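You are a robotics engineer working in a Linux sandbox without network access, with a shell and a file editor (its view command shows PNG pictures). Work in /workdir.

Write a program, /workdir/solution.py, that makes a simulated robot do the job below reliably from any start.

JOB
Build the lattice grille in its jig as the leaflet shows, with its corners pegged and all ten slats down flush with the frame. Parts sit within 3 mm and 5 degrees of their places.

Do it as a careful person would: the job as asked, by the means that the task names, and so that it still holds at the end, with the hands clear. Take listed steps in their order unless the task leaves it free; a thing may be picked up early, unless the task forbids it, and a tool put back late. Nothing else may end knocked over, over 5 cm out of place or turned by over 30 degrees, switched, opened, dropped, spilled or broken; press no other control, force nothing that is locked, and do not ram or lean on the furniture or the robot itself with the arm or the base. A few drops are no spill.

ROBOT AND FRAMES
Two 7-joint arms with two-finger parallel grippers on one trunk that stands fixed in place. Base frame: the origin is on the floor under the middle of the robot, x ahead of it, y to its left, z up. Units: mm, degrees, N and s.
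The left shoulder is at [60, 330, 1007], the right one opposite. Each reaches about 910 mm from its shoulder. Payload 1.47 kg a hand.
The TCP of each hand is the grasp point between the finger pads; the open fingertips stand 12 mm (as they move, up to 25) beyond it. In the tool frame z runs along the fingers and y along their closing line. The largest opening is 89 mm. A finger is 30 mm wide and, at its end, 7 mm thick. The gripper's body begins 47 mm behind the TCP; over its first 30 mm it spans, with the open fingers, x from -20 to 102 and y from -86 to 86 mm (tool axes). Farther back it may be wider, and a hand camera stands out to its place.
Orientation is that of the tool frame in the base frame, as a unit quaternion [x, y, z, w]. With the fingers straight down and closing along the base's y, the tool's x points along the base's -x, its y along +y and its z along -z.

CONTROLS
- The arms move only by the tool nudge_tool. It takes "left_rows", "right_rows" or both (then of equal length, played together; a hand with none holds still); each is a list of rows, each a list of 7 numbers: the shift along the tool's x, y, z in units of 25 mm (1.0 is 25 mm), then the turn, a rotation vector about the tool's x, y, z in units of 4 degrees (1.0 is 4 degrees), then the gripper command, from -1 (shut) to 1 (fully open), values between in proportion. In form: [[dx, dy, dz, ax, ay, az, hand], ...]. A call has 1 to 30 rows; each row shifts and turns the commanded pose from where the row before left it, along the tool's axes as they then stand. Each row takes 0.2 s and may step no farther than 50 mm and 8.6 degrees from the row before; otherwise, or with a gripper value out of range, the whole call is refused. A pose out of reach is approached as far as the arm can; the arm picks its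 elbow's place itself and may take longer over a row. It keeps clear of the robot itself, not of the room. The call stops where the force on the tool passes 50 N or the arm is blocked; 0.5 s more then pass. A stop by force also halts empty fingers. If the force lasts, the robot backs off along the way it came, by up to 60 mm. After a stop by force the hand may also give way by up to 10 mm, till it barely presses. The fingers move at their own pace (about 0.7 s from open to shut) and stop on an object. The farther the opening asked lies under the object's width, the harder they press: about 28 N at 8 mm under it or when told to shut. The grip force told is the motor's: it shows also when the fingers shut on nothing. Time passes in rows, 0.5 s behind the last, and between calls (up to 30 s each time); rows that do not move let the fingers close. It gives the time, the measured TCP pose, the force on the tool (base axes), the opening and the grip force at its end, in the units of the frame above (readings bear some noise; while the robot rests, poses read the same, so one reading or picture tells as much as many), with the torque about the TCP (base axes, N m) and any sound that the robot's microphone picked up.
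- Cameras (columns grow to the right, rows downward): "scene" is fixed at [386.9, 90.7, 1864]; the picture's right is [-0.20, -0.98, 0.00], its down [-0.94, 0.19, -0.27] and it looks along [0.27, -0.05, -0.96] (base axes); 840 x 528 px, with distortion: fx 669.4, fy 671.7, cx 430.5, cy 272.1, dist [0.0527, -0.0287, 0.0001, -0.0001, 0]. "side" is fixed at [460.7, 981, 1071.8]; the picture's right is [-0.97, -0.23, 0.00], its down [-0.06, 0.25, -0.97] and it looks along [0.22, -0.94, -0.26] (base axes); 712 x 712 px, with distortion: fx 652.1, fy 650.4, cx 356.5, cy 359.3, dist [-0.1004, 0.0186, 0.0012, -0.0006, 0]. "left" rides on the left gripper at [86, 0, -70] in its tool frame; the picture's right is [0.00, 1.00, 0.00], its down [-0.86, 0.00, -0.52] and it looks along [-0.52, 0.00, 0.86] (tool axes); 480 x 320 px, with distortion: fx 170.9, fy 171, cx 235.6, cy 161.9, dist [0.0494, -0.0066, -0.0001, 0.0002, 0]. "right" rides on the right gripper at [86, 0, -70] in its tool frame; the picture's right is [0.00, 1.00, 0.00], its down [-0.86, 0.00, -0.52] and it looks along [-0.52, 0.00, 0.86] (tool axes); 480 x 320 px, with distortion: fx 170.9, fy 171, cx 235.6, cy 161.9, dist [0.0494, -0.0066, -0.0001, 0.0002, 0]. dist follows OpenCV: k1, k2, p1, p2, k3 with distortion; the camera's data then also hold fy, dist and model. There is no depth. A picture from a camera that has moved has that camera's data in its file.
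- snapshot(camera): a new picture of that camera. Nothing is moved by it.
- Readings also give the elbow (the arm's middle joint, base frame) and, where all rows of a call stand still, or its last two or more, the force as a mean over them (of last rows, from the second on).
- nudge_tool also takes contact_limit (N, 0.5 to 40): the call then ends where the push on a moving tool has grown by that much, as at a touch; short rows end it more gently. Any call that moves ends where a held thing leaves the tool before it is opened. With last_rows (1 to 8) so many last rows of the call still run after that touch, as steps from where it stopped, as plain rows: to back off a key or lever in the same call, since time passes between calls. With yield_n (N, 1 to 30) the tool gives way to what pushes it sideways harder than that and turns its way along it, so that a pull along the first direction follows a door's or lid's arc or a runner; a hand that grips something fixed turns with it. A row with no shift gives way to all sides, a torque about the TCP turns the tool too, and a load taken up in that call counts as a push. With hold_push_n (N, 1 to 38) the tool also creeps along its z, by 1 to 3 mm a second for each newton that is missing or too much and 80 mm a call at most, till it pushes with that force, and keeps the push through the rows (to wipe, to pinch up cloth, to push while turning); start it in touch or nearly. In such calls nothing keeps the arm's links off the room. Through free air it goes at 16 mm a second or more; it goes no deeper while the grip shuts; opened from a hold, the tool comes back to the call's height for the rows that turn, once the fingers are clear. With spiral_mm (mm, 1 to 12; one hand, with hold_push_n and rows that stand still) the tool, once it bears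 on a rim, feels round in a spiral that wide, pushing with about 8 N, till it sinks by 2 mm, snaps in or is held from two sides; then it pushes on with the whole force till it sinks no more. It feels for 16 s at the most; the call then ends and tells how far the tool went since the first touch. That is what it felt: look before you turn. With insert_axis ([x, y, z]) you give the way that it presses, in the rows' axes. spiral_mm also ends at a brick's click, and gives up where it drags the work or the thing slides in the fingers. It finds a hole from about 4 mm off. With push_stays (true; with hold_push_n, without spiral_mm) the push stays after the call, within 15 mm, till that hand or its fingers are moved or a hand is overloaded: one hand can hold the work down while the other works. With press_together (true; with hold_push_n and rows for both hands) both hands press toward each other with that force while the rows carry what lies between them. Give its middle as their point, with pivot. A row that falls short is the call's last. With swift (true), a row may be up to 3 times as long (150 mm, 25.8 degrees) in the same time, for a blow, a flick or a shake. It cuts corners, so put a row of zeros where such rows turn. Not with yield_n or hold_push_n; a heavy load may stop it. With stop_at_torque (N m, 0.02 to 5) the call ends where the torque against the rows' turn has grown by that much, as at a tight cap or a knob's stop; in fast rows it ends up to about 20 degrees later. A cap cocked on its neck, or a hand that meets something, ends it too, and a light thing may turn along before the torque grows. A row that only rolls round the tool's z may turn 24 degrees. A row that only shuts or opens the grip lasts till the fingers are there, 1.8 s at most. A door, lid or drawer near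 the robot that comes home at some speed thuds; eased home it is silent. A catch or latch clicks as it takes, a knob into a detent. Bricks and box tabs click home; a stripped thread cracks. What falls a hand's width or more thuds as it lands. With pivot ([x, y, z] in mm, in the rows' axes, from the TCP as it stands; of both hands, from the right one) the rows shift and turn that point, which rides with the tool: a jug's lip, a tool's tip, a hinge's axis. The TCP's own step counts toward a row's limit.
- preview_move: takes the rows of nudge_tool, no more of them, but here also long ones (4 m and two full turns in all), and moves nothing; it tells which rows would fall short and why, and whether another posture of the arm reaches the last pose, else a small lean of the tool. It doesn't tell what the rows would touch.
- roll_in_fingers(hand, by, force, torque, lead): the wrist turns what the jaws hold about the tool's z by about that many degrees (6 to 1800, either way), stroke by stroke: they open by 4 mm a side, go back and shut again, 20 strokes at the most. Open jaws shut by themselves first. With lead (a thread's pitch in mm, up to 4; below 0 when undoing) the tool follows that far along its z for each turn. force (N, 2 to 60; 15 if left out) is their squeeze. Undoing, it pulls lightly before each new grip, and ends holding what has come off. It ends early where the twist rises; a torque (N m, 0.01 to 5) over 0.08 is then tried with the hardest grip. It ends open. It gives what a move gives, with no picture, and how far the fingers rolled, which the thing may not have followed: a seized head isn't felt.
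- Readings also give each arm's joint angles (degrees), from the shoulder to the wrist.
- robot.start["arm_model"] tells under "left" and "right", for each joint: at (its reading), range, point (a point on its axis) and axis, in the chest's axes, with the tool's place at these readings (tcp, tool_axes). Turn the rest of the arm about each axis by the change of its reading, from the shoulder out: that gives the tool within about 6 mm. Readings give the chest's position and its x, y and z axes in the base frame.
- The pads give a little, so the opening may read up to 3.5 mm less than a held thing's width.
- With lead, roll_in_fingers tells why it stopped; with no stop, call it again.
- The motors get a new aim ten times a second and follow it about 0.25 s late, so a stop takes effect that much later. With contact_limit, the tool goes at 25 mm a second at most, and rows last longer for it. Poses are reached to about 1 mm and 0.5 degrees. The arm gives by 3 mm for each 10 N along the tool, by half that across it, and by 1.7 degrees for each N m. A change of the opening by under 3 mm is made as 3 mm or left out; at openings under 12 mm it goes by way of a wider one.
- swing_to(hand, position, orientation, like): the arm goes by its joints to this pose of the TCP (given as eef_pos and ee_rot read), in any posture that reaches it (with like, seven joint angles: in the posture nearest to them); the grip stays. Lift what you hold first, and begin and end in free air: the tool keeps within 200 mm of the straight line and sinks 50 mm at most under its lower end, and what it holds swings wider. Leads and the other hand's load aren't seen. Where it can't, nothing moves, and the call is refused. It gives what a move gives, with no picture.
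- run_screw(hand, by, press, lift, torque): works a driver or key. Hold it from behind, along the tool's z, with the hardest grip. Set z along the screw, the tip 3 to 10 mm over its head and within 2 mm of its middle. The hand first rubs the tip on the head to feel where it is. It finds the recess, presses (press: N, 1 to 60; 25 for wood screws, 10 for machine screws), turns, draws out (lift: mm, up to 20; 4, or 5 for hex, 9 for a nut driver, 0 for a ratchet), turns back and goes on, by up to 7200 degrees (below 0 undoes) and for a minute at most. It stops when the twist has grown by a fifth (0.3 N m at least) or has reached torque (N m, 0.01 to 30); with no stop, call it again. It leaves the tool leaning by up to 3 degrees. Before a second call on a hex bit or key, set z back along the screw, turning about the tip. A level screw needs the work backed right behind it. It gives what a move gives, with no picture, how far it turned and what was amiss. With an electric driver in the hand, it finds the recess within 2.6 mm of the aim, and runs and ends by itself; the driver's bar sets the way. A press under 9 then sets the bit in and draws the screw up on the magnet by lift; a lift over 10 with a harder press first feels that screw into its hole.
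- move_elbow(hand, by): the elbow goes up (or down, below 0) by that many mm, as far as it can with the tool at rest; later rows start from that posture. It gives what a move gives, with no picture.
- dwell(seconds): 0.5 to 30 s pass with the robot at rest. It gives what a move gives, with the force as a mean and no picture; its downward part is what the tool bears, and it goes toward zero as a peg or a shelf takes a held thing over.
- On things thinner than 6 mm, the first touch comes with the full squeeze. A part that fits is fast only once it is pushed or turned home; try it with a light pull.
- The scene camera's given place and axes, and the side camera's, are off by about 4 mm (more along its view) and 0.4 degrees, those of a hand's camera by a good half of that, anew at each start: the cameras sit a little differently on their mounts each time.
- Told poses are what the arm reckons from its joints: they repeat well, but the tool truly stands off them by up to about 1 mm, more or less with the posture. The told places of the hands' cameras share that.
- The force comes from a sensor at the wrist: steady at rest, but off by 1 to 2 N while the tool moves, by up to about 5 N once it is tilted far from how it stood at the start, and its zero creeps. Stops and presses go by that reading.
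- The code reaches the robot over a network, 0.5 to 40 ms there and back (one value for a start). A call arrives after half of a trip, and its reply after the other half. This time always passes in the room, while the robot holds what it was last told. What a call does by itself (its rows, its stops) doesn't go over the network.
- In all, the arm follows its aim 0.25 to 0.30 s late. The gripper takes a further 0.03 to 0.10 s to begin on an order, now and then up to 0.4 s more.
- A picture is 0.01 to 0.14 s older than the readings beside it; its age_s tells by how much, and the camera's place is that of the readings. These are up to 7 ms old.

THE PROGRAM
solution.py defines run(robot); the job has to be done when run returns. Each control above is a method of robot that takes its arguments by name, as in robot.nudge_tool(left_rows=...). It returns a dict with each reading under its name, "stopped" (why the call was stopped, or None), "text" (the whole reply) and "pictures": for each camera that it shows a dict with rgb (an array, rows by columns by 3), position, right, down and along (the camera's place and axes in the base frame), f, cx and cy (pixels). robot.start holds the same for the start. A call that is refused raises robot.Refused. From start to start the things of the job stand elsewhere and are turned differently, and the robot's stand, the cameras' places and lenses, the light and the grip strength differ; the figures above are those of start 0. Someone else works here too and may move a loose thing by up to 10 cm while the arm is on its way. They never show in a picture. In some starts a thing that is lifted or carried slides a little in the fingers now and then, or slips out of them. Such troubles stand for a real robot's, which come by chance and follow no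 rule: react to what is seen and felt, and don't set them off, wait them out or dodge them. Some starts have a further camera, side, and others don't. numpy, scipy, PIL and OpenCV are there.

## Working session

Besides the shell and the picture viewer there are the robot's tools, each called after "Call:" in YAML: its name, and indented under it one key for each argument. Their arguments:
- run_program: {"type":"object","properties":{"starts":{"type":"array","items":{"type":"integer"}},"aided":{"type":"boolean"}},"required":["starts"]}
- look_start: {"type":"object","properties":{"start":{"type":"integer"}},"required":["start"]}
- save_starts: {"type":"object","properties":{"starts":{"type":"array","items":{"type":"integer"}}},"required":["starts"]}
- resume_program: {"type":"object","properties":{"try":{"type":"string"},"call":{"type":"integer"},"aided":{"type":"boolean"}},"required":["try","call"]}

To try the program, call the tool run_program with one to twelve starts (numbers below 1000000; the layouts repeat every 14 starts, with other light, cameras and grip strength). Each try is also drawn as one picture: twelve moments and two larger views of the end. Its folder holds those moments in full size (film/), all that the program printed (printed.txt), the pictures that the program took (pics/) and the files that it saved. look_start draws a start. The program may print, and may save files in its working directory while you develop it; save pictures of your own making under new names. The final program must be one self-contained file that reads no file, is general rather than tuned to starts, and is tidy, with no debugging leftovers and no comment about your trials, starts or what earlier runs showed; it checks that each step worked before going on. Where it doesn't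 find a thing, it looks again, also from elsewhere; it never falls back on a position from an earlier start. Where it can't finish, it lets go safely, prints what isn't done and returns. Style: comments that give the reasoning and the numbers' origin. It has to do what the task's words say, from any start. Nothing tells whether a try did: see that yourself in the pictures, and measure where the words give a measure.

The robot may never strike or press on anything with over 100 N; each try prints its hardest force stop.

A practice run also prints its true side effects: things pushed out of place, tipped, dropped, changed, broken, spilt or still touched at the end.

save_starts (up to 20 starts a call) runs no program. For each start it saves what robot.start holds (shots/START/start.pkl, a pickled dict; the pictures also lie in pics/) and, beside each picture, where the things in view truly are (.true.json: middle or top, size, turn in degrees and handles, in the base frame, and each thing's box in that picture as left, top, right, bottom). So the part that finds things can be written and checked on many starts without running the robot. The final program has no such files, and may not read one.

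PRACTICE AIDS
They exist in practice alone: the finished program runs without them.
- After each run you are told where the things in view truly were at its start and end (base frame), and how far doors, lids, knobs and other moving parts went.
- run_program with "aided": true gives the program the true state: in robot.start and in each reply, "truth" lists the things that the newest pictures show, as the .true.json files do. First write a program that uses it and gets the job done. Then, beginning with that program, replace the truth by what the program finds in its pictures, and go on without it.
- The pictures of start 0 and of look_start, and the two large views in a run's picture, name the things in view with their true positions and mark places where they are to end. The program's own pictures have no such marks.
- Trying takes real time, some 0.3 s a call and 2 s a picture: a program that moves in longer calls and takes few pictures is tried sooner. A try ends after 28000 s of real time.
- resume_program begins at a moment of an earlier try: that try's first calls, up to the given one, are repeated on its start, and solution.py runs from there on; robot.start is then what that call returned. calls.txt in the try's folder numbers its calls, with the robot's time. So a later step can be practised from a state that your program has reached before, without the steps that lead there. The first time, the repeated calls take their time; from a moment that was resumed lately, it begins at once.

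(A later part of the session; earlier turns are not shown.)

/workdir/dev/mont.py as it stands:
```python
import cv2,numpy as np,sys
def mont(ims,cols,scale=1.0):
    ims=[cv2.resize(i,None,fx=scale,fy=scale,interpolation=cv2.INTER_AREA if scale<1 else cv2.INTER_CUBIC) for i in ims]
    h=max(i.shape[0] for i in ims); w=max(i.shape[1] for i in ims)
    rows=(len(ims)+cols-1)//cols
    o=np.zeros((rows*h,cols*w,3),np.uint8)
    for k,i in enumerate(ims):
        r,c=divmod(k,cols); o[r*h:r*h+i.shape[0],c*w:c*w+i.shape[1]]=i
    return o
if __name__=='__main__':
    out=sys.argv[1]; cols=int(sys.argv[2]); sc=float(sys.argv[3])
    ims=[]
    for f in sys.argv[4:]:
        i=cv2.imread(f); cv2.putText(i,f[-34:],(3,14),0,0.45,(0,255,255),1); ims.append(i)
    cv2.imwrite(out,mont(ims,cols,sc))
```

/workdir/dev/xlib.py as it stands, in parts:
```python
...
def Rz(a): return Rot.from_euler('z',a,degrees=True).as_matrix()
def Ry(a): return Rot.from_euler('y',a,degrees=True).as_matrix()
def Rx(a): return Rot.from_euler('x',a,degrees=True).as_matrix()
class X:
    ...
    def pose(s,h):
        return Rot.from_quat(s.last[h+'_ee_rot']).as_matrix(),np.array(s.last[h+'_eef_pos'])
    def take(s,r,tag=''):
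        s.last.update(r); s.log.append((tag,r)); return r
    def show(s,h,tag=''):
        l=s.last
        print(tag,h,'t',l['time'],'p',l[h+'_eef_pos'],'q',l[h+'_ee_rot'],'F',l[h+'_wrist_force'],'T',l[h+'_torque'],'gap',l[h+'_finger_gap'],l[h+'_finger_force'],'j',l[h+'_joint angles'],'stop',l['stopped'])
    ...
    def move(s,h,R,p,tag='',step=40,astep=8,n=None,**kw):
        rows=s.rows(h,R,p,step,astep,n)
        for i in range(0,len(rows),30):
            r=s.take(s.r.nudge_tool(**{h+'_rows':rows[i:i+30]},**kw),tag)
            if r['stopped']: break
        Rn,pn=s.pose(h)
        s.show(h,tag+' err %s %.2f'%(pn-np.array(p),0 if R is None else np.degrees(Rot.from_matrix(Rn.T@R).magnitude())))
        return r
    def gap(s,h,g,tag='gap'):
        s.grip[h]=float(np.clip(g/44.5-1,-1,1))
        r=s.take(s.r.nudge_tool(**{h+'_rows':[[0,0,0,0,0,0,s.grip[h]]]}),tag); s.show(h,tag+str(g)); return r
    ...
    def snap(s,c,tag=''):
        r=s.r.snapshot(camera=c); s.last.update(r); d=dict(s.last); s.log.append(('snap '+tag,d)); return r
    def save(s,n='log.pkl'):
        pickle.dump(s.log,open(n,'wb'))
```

Call:
run_program:
  starts: [0]
  aided: true

```text
start 0: the program ran to its end; ended at 51 s after 48 calls; force stops 0; side effects: none; picture: runs/002_start0/film.png
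truly, at the start (base frame, mm): long frame rail middle [684.0, 205.0, 754.0], turned 2.0 degrees; short frame stile middle [800.0, -324.0, 754.0], turned -95.0 degrees; long frame rail middle [676.0, 285.0, 754.0], turned -14.0 degrees; short frame stile middle [888.0, -194.0, 754.0], turned -102.0 degrees; maple slat middle [541.0, -259.0, 758.0], turned -86.0 degrees; maple slat middle [579.0, -256.0, 758.0], turned -86.0 degrees; maple slat middle [617.0, -254.0, 758.0], turned -86.0 degrees; maple slat middle [655.0, -251.0, 758.0], turned -86.0 degrees; maple slat middle [692.0, -248.0, 758.0], turned -86.0 degrees; maple slat middle [730.0, -246.0, 758.0], turned -86.0 degrees; walnut slat middle [689.0, 482.0, 758.0], turned 6.0 degrees; walnut slat middle [694.0, 444.0, 758.0], turned 6.0 degrees; walnut slat middle [698.0, 406.0, 758.0], turned 6.0 degrees; walnut slat middle [702.0, 369.0, 758.0], turned 6.0 degrees; corner peg middle [578.0, 40.0, 761.0], turned -93.0 degrees; corner peg middle [576.0, -6.0, 761.0], turned -93.0 degrees
truly, at the end (base frame, mm): long frame rail middle [684.0, 205.0, 754.0], turned 2.0 degrees; short frame stile middle [800.0, -324.0, 754.0], turned -95.0 degrees; long frame rail middle [676.0, 285.0, 754.0], turned -14.0 degrees; short frame stile middle [888.0, -194.0, 754.0], turned -102.0 degrees; maple slat middle [541.0, -259.0, 758.0], turned -86.0 degrees; maple slat middle [579.0, -256.0, 758.0], turned -86.0 degrees; maple slat middle [617.0, -254.0, 758.0], turned -86.0 degrees; maple slat middle [655.0, -251.0, 758.0], turned -86.0 degrees; maple slat middle [692.0, -248.0, 758.0], turned -86.0 degrees; maple slat middle [730.0, -246.0, 758.0], turned -86.0 degrees; walnut slat middle [689.0, 482.0,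 758.0], turned 6.0 degrees; walnut slat middle [694.0, 444.0, 758.0], turned 6.0 degrees; walnut slat middle [698.0, 406.0, 758.0], turned 6.0 degrees; walnut slat middle [702.0, 369.0, 758.0], turned 6.0 degrees; corner peg middle [578.0, 40.0, 761.0], turned -93.0 degrees; corner peg middle [576.0, -6.0, 761.0], turned -93.0 degrees
.03, -0.01] gap 8.0 0.0 j [103.0, -41.6, -109.6, 111.6, -45.8, 61.1, -165.8] stop None
c err [1.  0.5 0. ] 0.47 right t 36.4 p [561.0, -479.5, 772.0] q [-0.002, 1.0, 0.003, -0.002] F [0.1, -0.2, 0.3] T [0.02, 0.01, -0.01] gap 8.0 0.1 j [108.4, -49.3, -118.0, 112.0, -54.3, 54.9, -162.0] stop None
touch8 err [ 1.1  0.4 20.5] 0.38 right t 38.7 p [561.1, -479.6, 765.5] q [-0.001, 1.0, 0.003, -0.001] F [0.3, -0.1, 0.2] T [0.01, 0.02, -0.01] gap 8.0 0.0 j [109.4, -49.1, -119.6, 112.2, -54.2, 53.6, -162.1] stop stopped in row 9 (right hand): the force on the tool changed by as much as was asked; the commanded pose now lies on the row's line, as far along as the tool got
up err [-1.1 -0.1 -0.4] 0.43 right t 39.8 p [558.9, -480.1, 849.6] q [-0.001, 1.0, -0.002, 0.003] F [0.1, 0.0, -0.2] T [-0.01, 0.02, -0.01] gap 8.0 0.1 j [102.8, -41.5, -109.6, 111.9, -45.8, 60.8, -166.2] stop None
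gap0 right t 40.8 p [559.3, -479.4, 850.1] q [-0.001, 1.0, -0.002, 0.003] F [0.2, 0.1, -0.1] T [-0.01, 0.04, -0.01] gap 0.0 22.7 j [102.9, -41.5, -109.5, 111.8, -45.9, 60.8, -166.1] stop None
c err [-0.8  0.1 -0.4] 0.28 right t 41.9 p [559.2, -479.9, 771.6] q [0.001, 1.0, -0.001, -0.002] F [-0.3, 0.1, -0.1] T [-0.01, -0.04, -0.01] gap 0.0 22.5 j [108.5, -48.8, -118.3, 112.5, -54.6, 54.7, -161.5] stop None
touch0 err [-0.5  0.1 19.7] 0.20 right t 44.2 p [559.5, -479.9, 764.7] q [0.001, 1.0, -0.001, -0.001] F [-0.1, -0.4, 0.4] T [0.06, -0.02, 0.0] gap 0.0 22.1 j [109.4, -48.7, -119.8, 112.6, -54.6, 53.3, -161.4] stop stopped in row 9 (right hand): the force on the tool changed by as much as was asked; the commanded pose now lies on the row's line, as far along as the tool got
up err [-0.1 -0.5  0.1] 0.34 right t 45.4 p [559.9, -480.5, 850.1] q [0.001, 1.0, 0.002, 0.002] F [-0.2, -0.5, 0.4] T [0.07, -0.04, 0.0] gap 0.0 23.1 j [103.0, -41.7, -109.6, 111.4, -45.4, 61.0, -166.4] stop None
d err [-0.1 -0.1 -0.3] 0.16 left t 46.9 p [639.9, 19.9, 849.7] q [0.0, 1.0, 0.001, -0.001] F [0.1, 0.3, -0.2] T [-0.04, 0.02, 0.0] gap 88.8 0.1 j [34.6, 44.4, -9.8, 72.6, 7.6, 63.8, -155.8] stop None
e err [-0.2 -1.5 -0.7] 0.11 left t 49.4 p [639.8, 248.5, 829.3] q [0.001, 1.0, 0.0, 0.0] F [-0.3, 0.1, 0.1] T [-0.01, -0.05, 0.0] gap 88.8 0.1 j [14.6, 31.0, -7.7, 98.3, 5.1, 51.1, -175.3] stop None
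f err [-0.3 -0.2 -2.1] 0.69 right t 51.2 p [619.7, -260.2, 827.9] q [0.002, 1.0, -0.004, -0.004] F [0.0, -0.4, -0.1] T [0.06, -0.01, -0.01] gap 0.0 22.6 j [137.0, -48.1, -116.8, 100.8, -48.4, 63.5, -142.8] stop None
```

```bash
cd /workdir; ls runs/ runs/002_start0 runs/002_start0/pics | head -70; cut -c1-330 runs/002_start0/printed.txt | head -62; grep ^touch runs/002_start0/printed.txt | cut -c1-150
```

```text
runs/:
002_start0

runs/002_start0:
calls.txt
film
film.png
log.pkl
pics
printed.txt
solution.py

runs/002_start0/pics:
000_left.json
000_left.png
000_right.json
000_right.png
000_scene.json
000_scene.png
000_side.json
000_side.png
002_left.json
002_left.png
003_scene.json
003_scene.png
009_right.json
009_right.png
015_right.json
015_right.png
021_right.json
021_right.png
027_right.json
027_right.png
033_right.json
033_right.png
039_right.json
039_right.png
045_right.json
045_right.png
051_left.json
051_left.png
054_left.json
054_left.png
056_right.json
056_right.png
/workdir/runs/002_start0 2 ['Refused', 'start']
a err [ 0.1  0.2 -0.4] 0.11 left t 1.6 p [560.1, 120.2, 899.6] q [0.0, 1.0, 0.0, -0.001] F [-0.1, -0.2, 0.7] T [0.03, -0.03, -0.01] gap 88.8 0.1 j [35.8, 18.1, -14.5, 105.8, 5.3, 56.9, -161.0] stop None
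0.7171506881713867 time: 1.6
left_eef_pos: [560.1, 120.2, 899.6]
left_ee_rot: [0.0, 1.0, 0.0, -0.001]
left_wrist_force: [-0.1, -0.2, 0.7]
left_torque: [0.03, -0.03, -0.01]
left_finger_gap: 88.8
left_finger_force: 0.1
left_joint angles: [35.8, 18.1, -14.5, 105.8, 5.3, 56.9, -161.0]
left_elbow: [181.0, 258.9, 1270.1]
right_eef_pos: [429.1, -173.7, 1068.9]
right_ee_rot: [0.0, 1.0, -0.001, 0.001]
right_wrist_force: [0.3, 0.0, 0.2]
right_torque: [0.0, 0.04, 0.0]
right_finger_gap: 88.8
right_finger_force: 0.1
right_joint angles: [83.8, -25.7, -48.7, 115.3, -19.4, 82.8, -139.5]
right_elbow: [89.0, -429.9, 1286.0]
left joints allow a turn about the tool's z of: [20.0, -360.0]
chest position: [-0.0, -0.0, 1006.9]
chest axes: [[1.0, 0.0, 0.0], [0.0, 1.0, 0.0], [0.0, 0.0, 1.0]] ['stopped', 'text', 'time', 'left_eef_pos', 'left_ee_rot', 'left_wrist_force', 'left_torque', 'left_finger_gap', 'left_finger_force', 'left_joint angles', 'left_elbow', 'right_eef_pos', 'right_ee_rot', 'right_wrist_force', 'right_torque', 'right_finger_gap', 'right_
0.34965014457702637 taken ['stopped', 'text', 'taken', 'truth', 'pictures'] ['left']
0.6496951580047607 [{'name': 'long frame rail', 'centre': [684.0, 205.0, 754.0], 'size': [274.0, 24.0, 28.0], 'yaw': 2.0, 'tilt': 0, 'foot_top_z': [740.0, 768.0]}, {'name': 'short frame stile', 'centre': [800.0, -324.0, 754.0], 'size': [207.0, 24.0, 28.0], 'yaw': -95.0, 'tilt': 0, 'foot_top_z': [740.0, 768.0]}, {'name': 'long fr
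[700, 20, 800] {'stopped': None, 'text': 'every row is in reach', 'every row is in reach': '', 'truth': [{'name': 'long frame rail', 'centre': [684.0, 205.0, 754.0], 'size': [274.0, 24.0, 28.0], 'yaw': 2.0, 'tilt': 0, 'foot_top_z': [740.0, 768.0]}, {'name': 'short frame stile', 'centre': [800.0, -324.0, 754.0], 'size': [207.0, 2
[720, 20, 800] {'stopped': None, 'text': 'left hand would fall short: row 1 (row 1: the arm is stretched; short by 6.0 mm and 0.0 degrees; no clear posture reaches the last pose from here; it does with the tool turned by [0.0, -15.0, 0.0] degrees about the base axes)', 'left hand would fall short': 'row 1 (row 1: the arm is stre
[690, 20, 800] {'stopped': None, 'text': 'every row is in reach', 'every row is in reach': '', 'truth': [{'name': 'long frame rail', 'centre': [684.0, 205.0, 754.0], 'size': [274.0, 24.0, 28.0], 'yaw': 2.0, 'tilt': 0, 'foot_top_z': [740.0, 768.0]}, {'name': 'short frame stile', 'centre': [800.0, -324.0, 754.0], 'size': [207.0, 2
b err [ 0.1  0.3 -0.6] 0.11 right t 4.2 p [560.1, -479.7, 849.4] q [-0.001, 1.0, 0.0, 0.0] F [0.3, -0.1, 0.9] T [0.02, 0.03, -0.01] gap 88.8 0.0 j [103.8, -40.8, -110.7, 111.4, -44.6, 60.5, -167.0] stop None
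gap89 right t 5.0 p [559.7, -479.9, 849.7] q [0.0, 1.0, -0.001, 0.001] F [0.3, -0.3, 0.4] T [0.04, 0.04, -0.01] gap 88.8 0.1 j [103.6, -40.7, -110.6, 111.6, -44.7, 60.4, -166.8] stop None
c err [1.1 0.8 0.5] 0.26 right t 6.0 p [561.1, -479.2, 772.5] q [0.0, 1.0, 0.001, -0.002] F [0.6, -0.2, 0.6] T [0.04, 0.08, -0.01] gap 88.8 0.1 j [110.0, -47.2, -120.2, 112.3, -52.2, 53.4, -162.8] stop None
touch89 err [0.6 0.2 7.7] 0.26 right t 10.7 p [560.6, -479.8, 752.7] q [0.001, 1.0, 0.0, -0.002] F [0.1, -0.3, 0.7] T [0.05, 0.02, 0.0] gap 88.8 0.0 j [111.2, -49.2, -122.3, 112.1, -54.6, 51.8, -161.6] stop stopped in row 21 (right hand): the force on the tool changed by as much as was asked; the commanded pose now lies on the r
time: 10.7
left_eef_pos: [559.7, 120.6, 899.4]
left_ee_rot: [0.0, 1.0, 0.0, 0.0]
left_wrist_force: [-0.2, -0.2, 0.1]
left_torque: [0.03, -0.03, -0.01]
left_finger_gap: 88.8
left_finger_force: 0.0
left_joint angles: [35.8, 17.9, -14.4, 106.1, 5.3, 56.7, -160.9]
left_elbow: [180.1, 259.9, 1270.1]
right_eef_pos: [560.6, -479.8, 752.7]
right_ee_rot: [0.001, 1.0, 0.0, -0.002]
right_wrist_force: [0.1, -0.3, 0.7]
right_torque: [0.05, 0.02, 0.0]
right_finger_gap: 88.8
right_finger_force: 0.0
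right_joint angles: [111.2, -49.2, -122.3, 112.1, -54.6, 51.8, -161.6]
right_elbow: [188.1, -538.0, 1177.0]
right joints allow a turn about the tool's z of: [360.0, -20.0]
chest position: [-0.0, -0.0, 1006.9]
chest axes: [[1.0, 0.0, 0.0], [0.0, 1.0, 0.0], [0.0, 0.0, 1.0]]
stopped in row 21 (right hand): the force on the tool changed by as much as was asked; the commanded pose now lies on the row's line, as far along as the tool got
up err [-0.4  0.1  0.4] 0.38 right t 11.9 p [559.6, -479.9, 850.4] q [0.001, 1.0, -0.001, 0.003] F [0.7, -0.3, 0.6] T [0.04, 0.1, -0.02] gap 88.8 0.1 j [103.4, -40.6, -110.4, 111.8, -44.7, 60.2, -166.7] stop None
gap60 right t 12.8 p [559.6, -479.9, 849.5] q [0.001, 1.0, -0.001, 0.003] F [0.4, 0.0, 0.6] T [0.0, 0.06, -0.01] gap 60.1 0.1 j [103.4, -40.7, -110.5, 111.8, -44.8, 60.1, -166.7] stop None
c err [ 0.1  0.1 -0.1] 0.49 right t 13.8 p [560.1, -479.9, 771.9] q [-0.001, 1.0, 0.004, -0.001] F [0.5, -0.4, -0.3] T [0.07, 0.06, -0.01] gap 60.1 0.0 j [109.5, -47.4, -119.9, 112.5, -52.2, 53.3, -163.1] stop None
touch60 err [-0.1 -0.3 16.5] 0.36 right t 16.9 p [559.9, -480.3, 761.5] q [-0.001, 1.0, 0.003, 0.0] F [0.5, -0.1, 0.7] T [-0.01, 0.03, 0.0] gap 60.1 0.0 j [110.1, -48.4, -121.1, 112.5, -53.6, 52.3, -162.4] stop stopped in row 13 (right hand): the force on the tool changed by as much as was asked; the commanded pose now lies on t
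up err [-0.4  1.2  0.1] 0.28 right t 18.2 p [559.6, -478.8, 850.1] q [-0.001, 1.0, -0.002, -0.001] F [0.3, -0.1, 0.1] T [0.03, 0.03, 0.0] gap 60.1 0.0 j [103.8, -40.6, -110.6, 111.6, -44.6, 60.6, -166.8] stop None
gap40 right t 19.1 p [559.5, -478.9, 850.1] q [-0.001, 1.0, -0.002, -0.001] F [0.2, -0.2, 0.1] T [0.04, 0.03, -0.01] gap 40.0 0.0 j [103.9, -40.6, -110.6, 111.6, -44.6, 60.7, -166.8] stop None
c err [ 0.4  0.  -0.7] 0.40 right t 20.2 p [560.4, -480.0, 771.3] q [-0.002, 1.0, -0.002, -0.002] F [0.1, -0.5, -0.2] T [0.07, 0.02, 0.0] gap 40.0 0.0 j [109.8, -47.3, -120.1, 112.5, -52.8, 53.3, -162.7] stop None
touch40 err [ 0.6 -0.8 19.4] 0.34 right t 22.8 p [560.6, -480.8, 764.4] q [-0.002, 1.0, -0.002, -0.001] F [0.1, -0.2, 0.6] T [0.04, 0.04, 0.0] gap 40.0 0.0 j [110.2, -48.1, -120.8, 112.4, -53.7, 52.8, -162.2] stop stopped in row 10 (right hand): the force on the tool changed by as much as was asked; the commanded pose now lies o
up err [-1.4 -0.9 -0.3] 0.62 right t 24.0 p [558.6, -480.9, 849.7] q [0.003, 1.0, 0.002, 0.004] F [-0.2, -0.2, -0.6] T [0.0, -0.02, 0.0] gap 40.0 0.0 j [102.9, -40.7, -110.3, 112.1, -44.6, 59.9, -166.6] stop None
gap24 right t 24.9 p [559.3, -479.5, 850.3] q [0.003, 1.0, 0.002, 0.004] F [-0.1, -0.1, -0.3] T [0.02, -0.02, -0.01] gap 23.9 0.1 j [103.0, -40.7, -110.2, 112.1, -44.6, 59.9, -166.5] stop None
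touch89 err [0.6 0.2 7.7] 0.26 right t 10.7 p [560.6, -479.8, 752.7] q [0.001, 1.0, 0.0, -0.002] F [0.1, -0.3, 0.7] T [0.05, 0.02, 0.0] gap 88.8 0.0 j
touch60 err [-0.1 -0.3 16.5] 0.36 right t 16.9 p [559.9, -480.3, 761.5] q [-0.001, 1.0, 0.003, 0.0] F [0.5, -0.1, 0.7] T [-0.01, 0.03, 0.0] gap 60.1 0
touch40 err [ 0.6 -0.8 19.4] 0.34 right t 22.8 p [560.6, -480.8, 764.4] q [-0.002, 1.0, -0.002, -0.001] F [0.1, -0.2, 0.6] T [0.04, 0.04, 0.0] gap 40.
touch24 err [ 0.  -0.1 20.6] 0.26 right t 28.2 p [560.0, -480.1, 765.6] q [-0.001, 1.0, -0.002, 0.0] F [0.1, -0.4, 1.2] T [0.07, 0.03, 0.0] gap 23.9 0
touch15 err [ 0.4 -0.6 20.6] 0.28 right t 33.3 p [560.4, -480.6, 765.6] q [-0.001, 1.0, -0.001, -0.002] F [-0.2, -0.5, 1.6] T [0.03, -0.01, -0.01] gap
touch8 err [ 1.1  0.4 20.5] 0.38 right t 38.7 p [561.1, -479.6, 765.5] q [-0.001, 1.0, 0.003, -0.001] F [0.3, -0.1, 0.2] T [0.01, 0.02, -0.01] gap 8.0
touch0 err [-0.5  0.1 19.7] 0.20 right t 44.2 p [559.5, -479.9, 764.7] q [0.001, 1.0, -0.001, -0.001] F [-0.1, -0.4, 0.4] T [0.06, -0.02, 0.0] gap 0.0
```

```bash
cd /workdir; python3 dev/mont.py dev/out/a.png 2 2 runs/002_start0/pics/{009_right,027_right,039_right,051_left,054_left,056_right}.png
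```

```text
(no output)
```

View /workdir/dev/out/a.png

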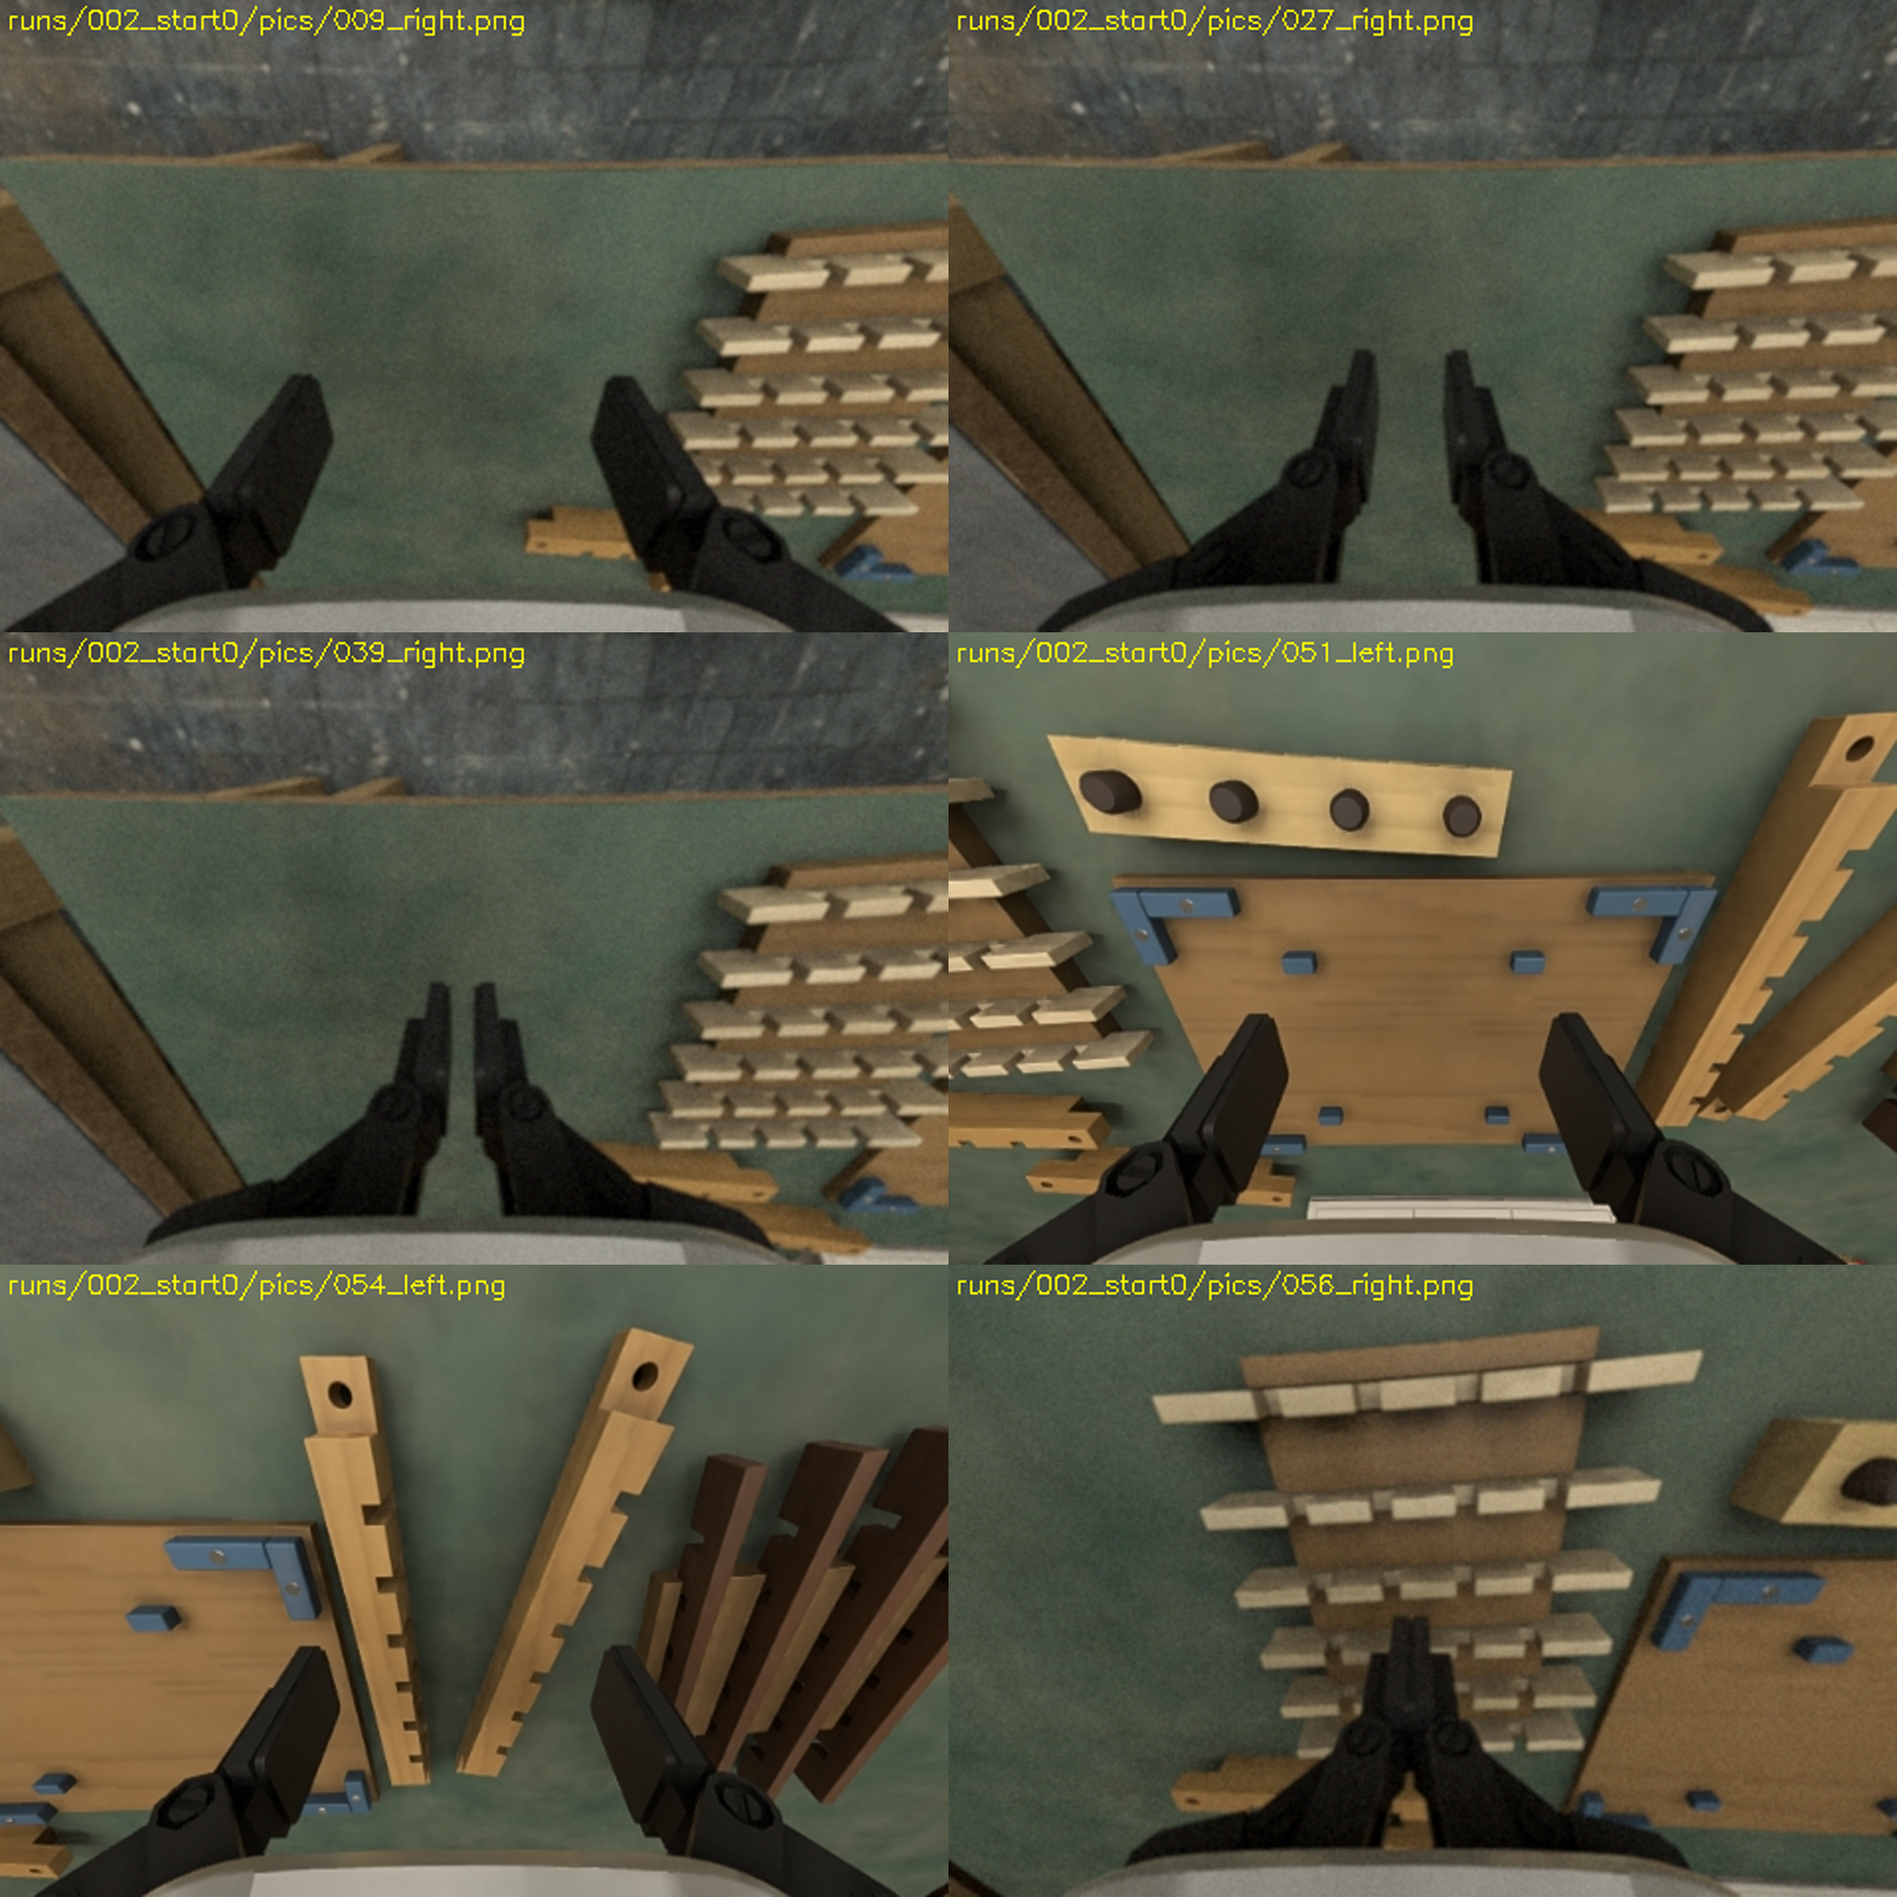

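```bash
cd /workdir; cat >> dev/xlib.py <<'E'
def tool(az,pitch=0,roll=0):
    return Rz(az)@Rx(roll)@Ry(-pitch)@np.diag([1.,-1,-1])
def split(R):
    z=R[:,2]; ax=np.cross([0,0,-1.],z); n=np.linalg.norm(ax)
    rv=ax/n*np.arctan2(n,-z[2]) if n>1e-9 else np.zeros(3)
    M=Rot.from_rotvec(-rv).as_matrix()@R
    return rv,np.degrees(np.arctan2(M[1,0],M[0,0]))
SH={'left':np.array([60,330,1007.]),'right':np.array([60,-330,1007.])}
def wrap(a): return (a+180)%360-180
def stretch(h,R,p):
    d=SH[h]-(np.array(p)-247*R[:,2]); a=d@R[:,2]; r=np.sqrt(d@d-a*a); return np.hypot(a,r-76)
def _rows(s,h,R,p,step=40,astep=8,n=None):
    R0,p0=s.pose(h); p=np.array(p,float)
    if R is None: R=R0
    v0,t0=split(R0); v1,t1=split(R)
    azi=lambda q:np.degrees(np.arctan2(q[1]-SH[h][1],q[0]-SH[h][0]))
    j=s.last[h+'_joint angles'][6]*(1 if h=='left' else -1)
    t0=azi(p0)+j+wrap(t0-azi(p0)-j); t1=azi(p)+wrap(t1-azi(p))
    if abs(wrap(t1-t0))<20: t1=t0+wrap(t1-t0)
    n=n or int(max(1,np.ceil(np.linalg.norm(p-p0)/step),np.ceil((abs(t1-t0)+np.degrees(np.linalg.norm(v1-v0)))/astep)))
    out=[];Rc=R0
    for i in range(1,n+1):
        Rn=Rot.from_rotvec(v0+(v1-v0)*i/n).as_matrix()@tool(t0+(t1-t0)*i/n)
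        out.append([*(Rc.T@(p-p0)/n/25),*(np.degrees(Rot.from_matrix(Rc.T@Rn).as_rotvec())/4),s.grip[h]]); Rc=Rn
    return [[float(v) for v in r] for r in out]
X.rows=_rows
def _show(s,h,tag=''):
    l=s.last
    print(tag,h[0],'p',l[h+'_eef_pos'],'F',l[h+'_wrist_force'],'T',l[h+'_torque'],'gap',l[h+'_finger_gap'],l[h+'_finger_force'],'j',[int(v) for v in l[h+'_joint angles']],'S%.0f'%stretch(h,*s.pose(h)),(l['stopped'] or '')[:70])
X.show=_show
def _view(s,h,target,az,pitch,roll,dist,tag):
    R=tool(az,pitch,roll); al=R@np.array([-0.5167,0,0.8562])
    p=np.array(target)-dist*al-R@np.array([86,0,-70.])
    if stretch(h,R,p)>644 or p[2]<812+abs(roll): print('skip',tag,az,pitch,roll,p,stretch(h,R,p)); return
    s.move(h,R,p,tag); s.snap(h,tag)
X.view=_view
E
cat > dev/e2.py <<'E'
def run(robot):
    x=X(robot)
    try:
        x.move('left',tool(-90),[560,250,950],'a')
        x.move('right',tool(90),[560,-300,950],'a')
        x.snap('scene','scene')
        for h,sg in (('left',1),('right',-1)):
            for tg,az,pi,ro,d in [((700,20,750),-30,31,0,260),((650,100,750),0,31,0,180),((650,-60,750),-40,31,0,180),((820,100,750),-10,45,0,180),((820,-30,750),-30,50,0,190),
                              ((680,20,750),-100,20,0,200),((680,60,750),60,20,-10,220),((700,60,750),-150,0,0,220),((735,20,750),-20,65,0,230),((578,0,760),0,31,0,165),((578,0,760),-90,60,0,200),((578,0,760),0,0,0,170)]:
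                x.view(h,(tg[0],sg*tg[1],tg[2]),az*sg,pi,ro*sg,d,'jig')
            x.move(h,tool(-90*sg),[560,300*sg,950],'a')
        for tg,az,pi,ro,d in [((680,245,760),0,31,0,220),((600,245,760),0,31,0,170),((780,245,760),0,31,0,170),((680,245,760),-90,31,0,170),((680,245,760),-90,60,0,200),((680,245,760),90,50,0,200),
                              ((695,425,760),0,31,0,200),((695,425,760),90,31,0,170),((695,380,760),90,65,0,200),((695,470,760),-90,65,0,200),((600,425,760),0,60,0,200)]:
            x.view('left',tg,az,pi,ro,d,'L')
        for tg,az,pi,ro,d in [((635,-252,760),0,31,0,220),((580,-252,760),90,31,0,170),((690,-252,760),90,31,0,170),((635,-252,760),90,60,0,200),((635,-252,760),-90,50,0,200),((560,-252,760),0,65,0,200),
                              ((800,-324,760),0,31,0,170),((800,-324,760),0,60,0,200),((888,-194,760),10,45,0,180),((740,-324,760),0,15,0,170)]:
            x.view('right',tg,az,pi,ro,d,'R')
        # the other gripper
        for g in (89,24):
            x.gap('right',g)
            for az in (90,0):
                x.move('right',tool(az),[520,-90,1000],'g')
                x.move('left',tool(-90,100),[520,110,960],'g'); x.snap('left','grip')
        x.move('left',tool(-90),[560,300,950],'a')
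        R=tool(0,35);p=np.array([735,0,830.])
        for k in range(5): x.move('right',R,p,'settle')
        for k in range(3): x.take(robot.dwell(seconds=0.5)); x.show('right','dwell')
        for k in range(4): x.take(robot.nudge_tool(right_rows=[[0,0,0,0,0,0,x.grip['right']]])); x.show('right','zero')
        for k in range(6): x.take(robot.nudge_tool(right_rows=[[0,0.3/25,0,0,0,0,x.grip['right']]])); x.show('right','y-0.3 '+str(x.last['right_ee_rot']))
        for k in range(6): p[2]-=4; x.move('right',R,p,'down4')
    finally:
        x.save()
E
cat dev/xlib.py dev/e2.py > solution.py
```

```text
(no output)
```

Call:
run_program:
  starts: [0]
  aided: true

```text
start 0: the program ran to its end; ended at 207 s after 133 calls; force stops 0; side effects: none; picture: runs/003_start0/film.png
truly, at the start (base frame, mm): long frame rail middle [684.0, 205.0, 754.0], turned 2.0 degrees; short frame stile middle [800.0, -324.0, 754.0], turned -95.0 degrees; long frame rail middle [676.0, 285.0, 754.0], turned -14.0 degrees; short frame stile middle [888.0, -194.0, 754.0], turned -102.0 degrees; maple slat middle [541.0, -259.0, 758.0], turned -86.0 degrees; maple slat middle [579.0, -256.0, 758.0], turned -86.0 degrees; maple slat middle [617.0, -254.0, 758.0], turned -86.0 degrees; maple slat middle [655.0, -251.0, 758.0], turned -86.0 degrees; maple slat middle [692.0, -248.0, 758.0], turned -86.0 degrees; maple slat middle [730.0, -246.0, 758.0], turned -86.0 degrees; walnut slat middle [689.0, 482.0, 758.0], turned 6.0 degrees; walnut slat middle [694.0, 444.0, 758.0], turned 6.0 degrees; walnut slat middle [698.0, 406.0, 758.0], turned 6.0 degrees; walnut slat middle [702.0, 369.0, 758.0], turned 6.0 degrees; corner peg middle [578.0, 40.0,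 761.0], turned -93.0 degrees; corner peg middle [576.0, -6.0, 761.0], turned -93.0 degrees
truly, at the end (base frame, mm): long frame rail middle [684.0, 205.0, 754.0], turned 2.0 degrees; short frame stile middle [800.0, -324.0, 754.0], turned -95.0 degrees; long frame rail middle [676.0, 285.0, 754.0], turned -14.0 degrees; short frame stile middle [888.0, -194.0, 754.0], turned -102.0 degrees; maple slat middle [541.0, -259.0, 758.0], turned -86.0 degrees; maple slat middle [579.0, -256.0, 758.0], turned -86.0 degrees; maple slat middle [617.0, -254.0, 758.0], turned -86.0 degrees; maple slat middle [655.0, -251.0, 758.0], turned -86.0 degrees; maple slat middle [692.0, -248.0, 758.0], turned -86.0 degrees; maple slat middle [730.0, -246.0, 758.0], turned -86.0 degrees; walnut slat middle [689.0, 482.0, 758.0], turned 6.0 degrees; walnut slat middle [694.0, 444.0, 758.0], turned 6.0 degrees; walnut slat middle [698.0, 406.0, 758.0], turned 6.0 degrees; walnut slat middle [702.0, 369.0, 758.0], turned 6.0 degrees; corner peg middle [578.0, 40.0, 761.0], turned -93.0 degrees; corner peg middle [576.0, -6.0, 761.0], turned -93.0 degrees
0.6, 829.9] F [0.7, -0.4, 0.4] T [0.06, 0.12, 0.05] gap 23.9 0.0 j [53, 53, -32, 83, 14, 20, 26] S561 
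dwell r p [734.9, -0.6, 829.9] F [0.7, -0.3, 0.4] T [0.04, 0.12, 0.03] gap 23.9 0.1 j [53, 53, -32, 83, 14, 20, 26] S561 
zero r p [734.9, -0.6, 829.9] F [0.8, -0.4, 0.4] T [0.05, 0.13, 0.03] gap 23.9 0.1 j [53, 53, -32, 83, 14, 20, 26] S561 
zero r p [734.9, -0.6, 829.9] F [0.7, -0.4, 0.5] T [0.05, 0.12, 0.03] gap 23.9 0.0 j [53, 53, -32, 83, 14, 20, 26] S561 
zero r p [734.9, -0.6, 829.9] F [0.7, -0.3, 0.3] T [0.04, 0.12, 0.03] gap 23.9 0.1 j [53, 53, -32, 83, 14, 20, 26] S561 
zero r p [734.9, -0.6, 829.9] F [0.7, -0.4, 0.4] T [0.05, 0.11, 0.03] gap 23.9 0.2 j [53, 53, -32, 83, 14, 20, 26] S561 
y-0.3 [0.954, 0.001, 0.299, 0.001] r p [734.9, -0.6, 829.9] F [0.7, -0.4, 0.4] T [0.06, 0.11, 0.03] gap 23.9 0.0 j [53, 53, -32, 83, 14, 20, 26] S561 
y-0.3 [0.954, 0.001, 0.299, 0.001] r p [734.9, -0.6, 829.9] F [0.7, -0.4, 0.4] T [0.05, 0.11, 0.03] gap 23.9 0.1 j [53, 53, -32, 83, 14, 20, 26] S561 
y-0.3 [0.954, 0.001, 0.299, 0.001] r p [734.6, -1.5, 829.9] F [0.6, -0.3, 0.5] T [0.04, 0.1, 0.04] gap 23.9 0.0 j [53, 53, -32, 83, 14, 19, 26] S561 
y-0.3 [0.954, 0.001, 0.299, 0.001] r p [734.6, -1.5, 829.9] F [0.6, -0.4, 0.4] T [0.05, 0.11, 0.03] gap 23.9 0.1 j [53, 53, -32, 83, 14, 19, 26] S561 
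y-0.3 [0.954, 0.001, 0.299, 0.001] r p [734.6, -1.5, 829.9] F [0.6, -0.4, 0.4] T [0.05, 0.11, 0.04] gap 23.9 0.0 j [53, 53, -32, 83, 14, 19, 26] S561 
y-0.3 [0.954, 0.001, 0.299, 0.001] r p [734.6, -1.6, 829.9] F [0.6, -0.3, 0.5] T [0.04, 0.11, 0.03] gap 23.9 0.1 j [53, 53, -32, 83, 14, 19, 26] S560 
down4 err [ 0.8 -0.1  0.3] 0.53 r p [735.8, -0.1, 826.3] F [0.8, 0.1, 0.3] T [-0.01, 0.09, -0.01] gap 23.9 0.0 j [53, 54, -33, 83, 14, 19, 27] S561 
down4 err [-0.5 -0.2 -0.5] 0.35 r p [734.5, -0.2, 821.5] F [0.7, -0.2, 0.0] T [0.03, 0.07, 0.01] gap 23.9 0.1 j [52, 54, -32, 83, 14, 18, 26] S560 
down4 err [-0.5 -0.3  0.4] 0.32 r p [734.5, -0.3, 818.4] F [0.5, -0.3, 0.2] T [0.04, 0.07, 0.03] gap 23.9 0.0 j [53, 54, -32, 82, 14, 19, 27] S561 
down4 err [ 0.  -0.3 -0.4] 0.32 r p [735.0, -0.3, 813.6] F [0.7, -0.4, -0.3] T [0.05, 0.04, 0.03] gap 23.9 0.1 j [53, 55, -32, 82, 14, 18, 27] S562 
down4 err [0.9 0.1 0. ] 0.16 r p [735.9, 0.1, 810.0] F [0.6, -0.2, -0.2] T [0.02, 0.05, 0.01] gap 23.9 0.1 j [52, 55, -32, 82, 14, 18, 27] S563 
down4 err [-0.6  0.1  0.2] 0.38 r p [734.4, 0.1, 806.2] F [0.5, -0.4, 0.2] T [0.05, 0.06, 0.03] gap 23.9 0.0 j [52, 55, -31, 83, 14, 17, 27] S561
```

```bash
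cd /workdir; grep -E "^skip|^settle" runs/003_start0/printed.txt | cut -c1-100; awk '/err/' runs/003_start0/printed.txt | python3 -c "
import sys,re
for l in sys.stdin:
    m=re.search(r'err \[(.*?)\] ([\d.]+)',l); e=[abs(float(v)) for v in m.group(1).split()]
    if max(e)>2 or float(m.group(2))>0.9: print(l[:230].strip())
"; cd dev; python3 -c "
import pickle,cv2
from mont import mont
L=pickle.load(open('../runs/003_start0/log.pkl','rb'))
S=[(t,list(r['pictures'].items())[0]) for t,r in L if t.startswith('snap')]
print([(i,t[5:],c[0][0]) for i,(t,c) in enumerate(S)])
g=[c[1]['rgb'][...,::-1] for t,c in S if 'grip' in t]
o=[c[1]['rgb'][...,::-1] for t,c in S if t=='snap L']
r=[c[1]['rgb'][...,::-1] for t,c in S if t=='snap R']
cv2.imwrite('out/a.png',mont([g[0],g[2],g[3],o[5],o[8],r[5]],2,1.6))
"
```

```text
skip L -90 65 0 [695.   554.43 818.5 ] 715.8260481294791
settle err [ 0.3 -1.4  0.7] 0.38 r p [735.3, -1.4, 830.7] F [0.7, -0.4, 0.4] T [0.06, 0.11, 0.03] ga
settle err [ 0.2  0.3 -0.4] 0.23 r p [735.2, 0.3, 829.6] F [0.6, -0.4, -0.1] T [0.05, 0.05, 0.04] ga
settle err [ 0.   0.2 -0.4] 0.25 r p [735.0, 0.2, 829.6] F [0.7, 0.2, 0.5] T [-0.02, 0.12, -0.02] ga
settle err [0.2 0.3 0.8] 0.25 r p [735.2, 0.3, 830.8] F [0.7, -0.2, 0.2] T [0.03, 0.1, 0.01] gap 23.
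settle err [-0.1 -0.6 -0.2] 0.25 r p [734.9, -0.6, 829.8] F [0.7, -0.4, 0.3] T [0.05, 0.1, 0.03] gap
jig err [-12.3   26.91  -2.34] 33.24 r p [565.7, -52.1, 823.3] F [0.1, 0.1, 0.1] T [-0.02, 0.03, 0.01] gap 88.8 0.0 j [-28, 98, 104, 95, 90, -64, -175] S408
jig err [ -6.34 -14.4   -3.75] 18.17 r p [573.5, -14.4, 831.8] F [0.2, 0.4, 0.1] T [-0.06, 0.04, 0.0] gap 88.8 0.1 j [18, 83, 95, 26, 93, -88, -149] S499
a err [  6.4 146.2 -59.9] 38.74 r p [566.4, -153.8, 890.1] F [0.5, -0.1, 0.2] T [0.01, 0.07, 0.0] gap 88.8 0.0 j [-13, 78, 96, 68, 100, -94, -175] S464
L err [ 0.01 -2.3  -0.34] 0.47 l p [521.0, 422.7, 825.3] F [-0.4, -0.9, -1.3] T [0.07, -0.21, 0.14] gap 88.8 0.0 j [37, 62, -62, 151, -25, -86, 49] S247
R err [ 7.5  15.44 22.29] 43.81 r p [587.5, -273.9, 848.0] F [0.3, -0.2, 0.1] T [0.03, 0.04, 0.02] gap 88.8 0.1 j [-45, 85, 100, 96, 94, -78, -175] S395
R err [-102.5    15.54   22.49] 43.90 r p [587.5, -273.8, 848.2] F [0.2, -0.1, 0.1] T [0.01, 0.04, 0.01] gap 88.8 0.1 j [-45, 85, 100, 96, 94, -78, -175] S396
R err [-47.5   57.51  22.46] 56.84 r p [587.5, -273.5, 848.1] F [0.2, -0.1, 0.4] T [0.0, 0.04, 0.01] gap 88.8 0.1 j [-44, 89, 103, 96, 90, -81, -174] S395
R err [-18.9  -34.61   4.64] 55.90 r p [616.1, -220.2, 843.0] F [0.5, -1.0, 0.2] T [0.14, 0.05, -0.02] gap 88.8 0.0 j [11, 77, 56, 30, 102, -94, -105] S501
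R err [0.48 2.6  0.04] 0.26 r p [722.7, -321.4, 833.5] F [0.1, -0.4, -0.1] T [0.05, 0.01, 0.01] gap 88.8 0.1 j [30, 42, -36, 92, 35, 40, -20] S528
[(0, 'scene', 's'), (1, 'jig', 'l'), (2, 'jig', 'l'), (3, 'jig', 'l'), (4, 'jig', 'l'), (5, 'jig', 'l'), (6, 'jig', 'l'), (7, 'jig', 'l'), (8, 'jig', 'l'), (9, 'jig', 'l'), (10, 'jig', 'l'), (11, 'jig', 'l'), (12, 'jig', 'l'), (13, 'jig', 'r'), (14, 'jig', 'r'), (15, 'jig', 'r'), (16, 'jig', 'r'), (17, 'jig', 'r'), (18, 'jig', 'r'), (19, 'jig', 'r'), (20, 'jig', 'r'), (21, 'jig', 'r'), (22, 'jig', 'r'), (23, 'jig', 'r'), (24, 'jig', 'r'), (25, 'L', 'l'), (26, 'L', 'l'), (27, 'L', 'l'), (28, 'L', 'l'), (29, 'L', 'l'), (30, 'L', 'l'), (31, 'L', 'l'), (32, 'L', 'l'), (33, 'L', 'l'), (34, 'L', 'l'), (35, 'R', 'r'), (36, 'R', 'r'), (37, 'R', 'r'), (38, 'R', 'r'), (39, 'R', 'r'), (40, 'R', 'r'), (41, 'R', 'r'), (42, 'R', 'r'), (43, 'R', 'r'), (44, 'R', 'r'), (45, 'grip', 'l'), (46, 'grip', 'l'), (47, 'grip', 'l'), (48, 'grip', 'l')]
```

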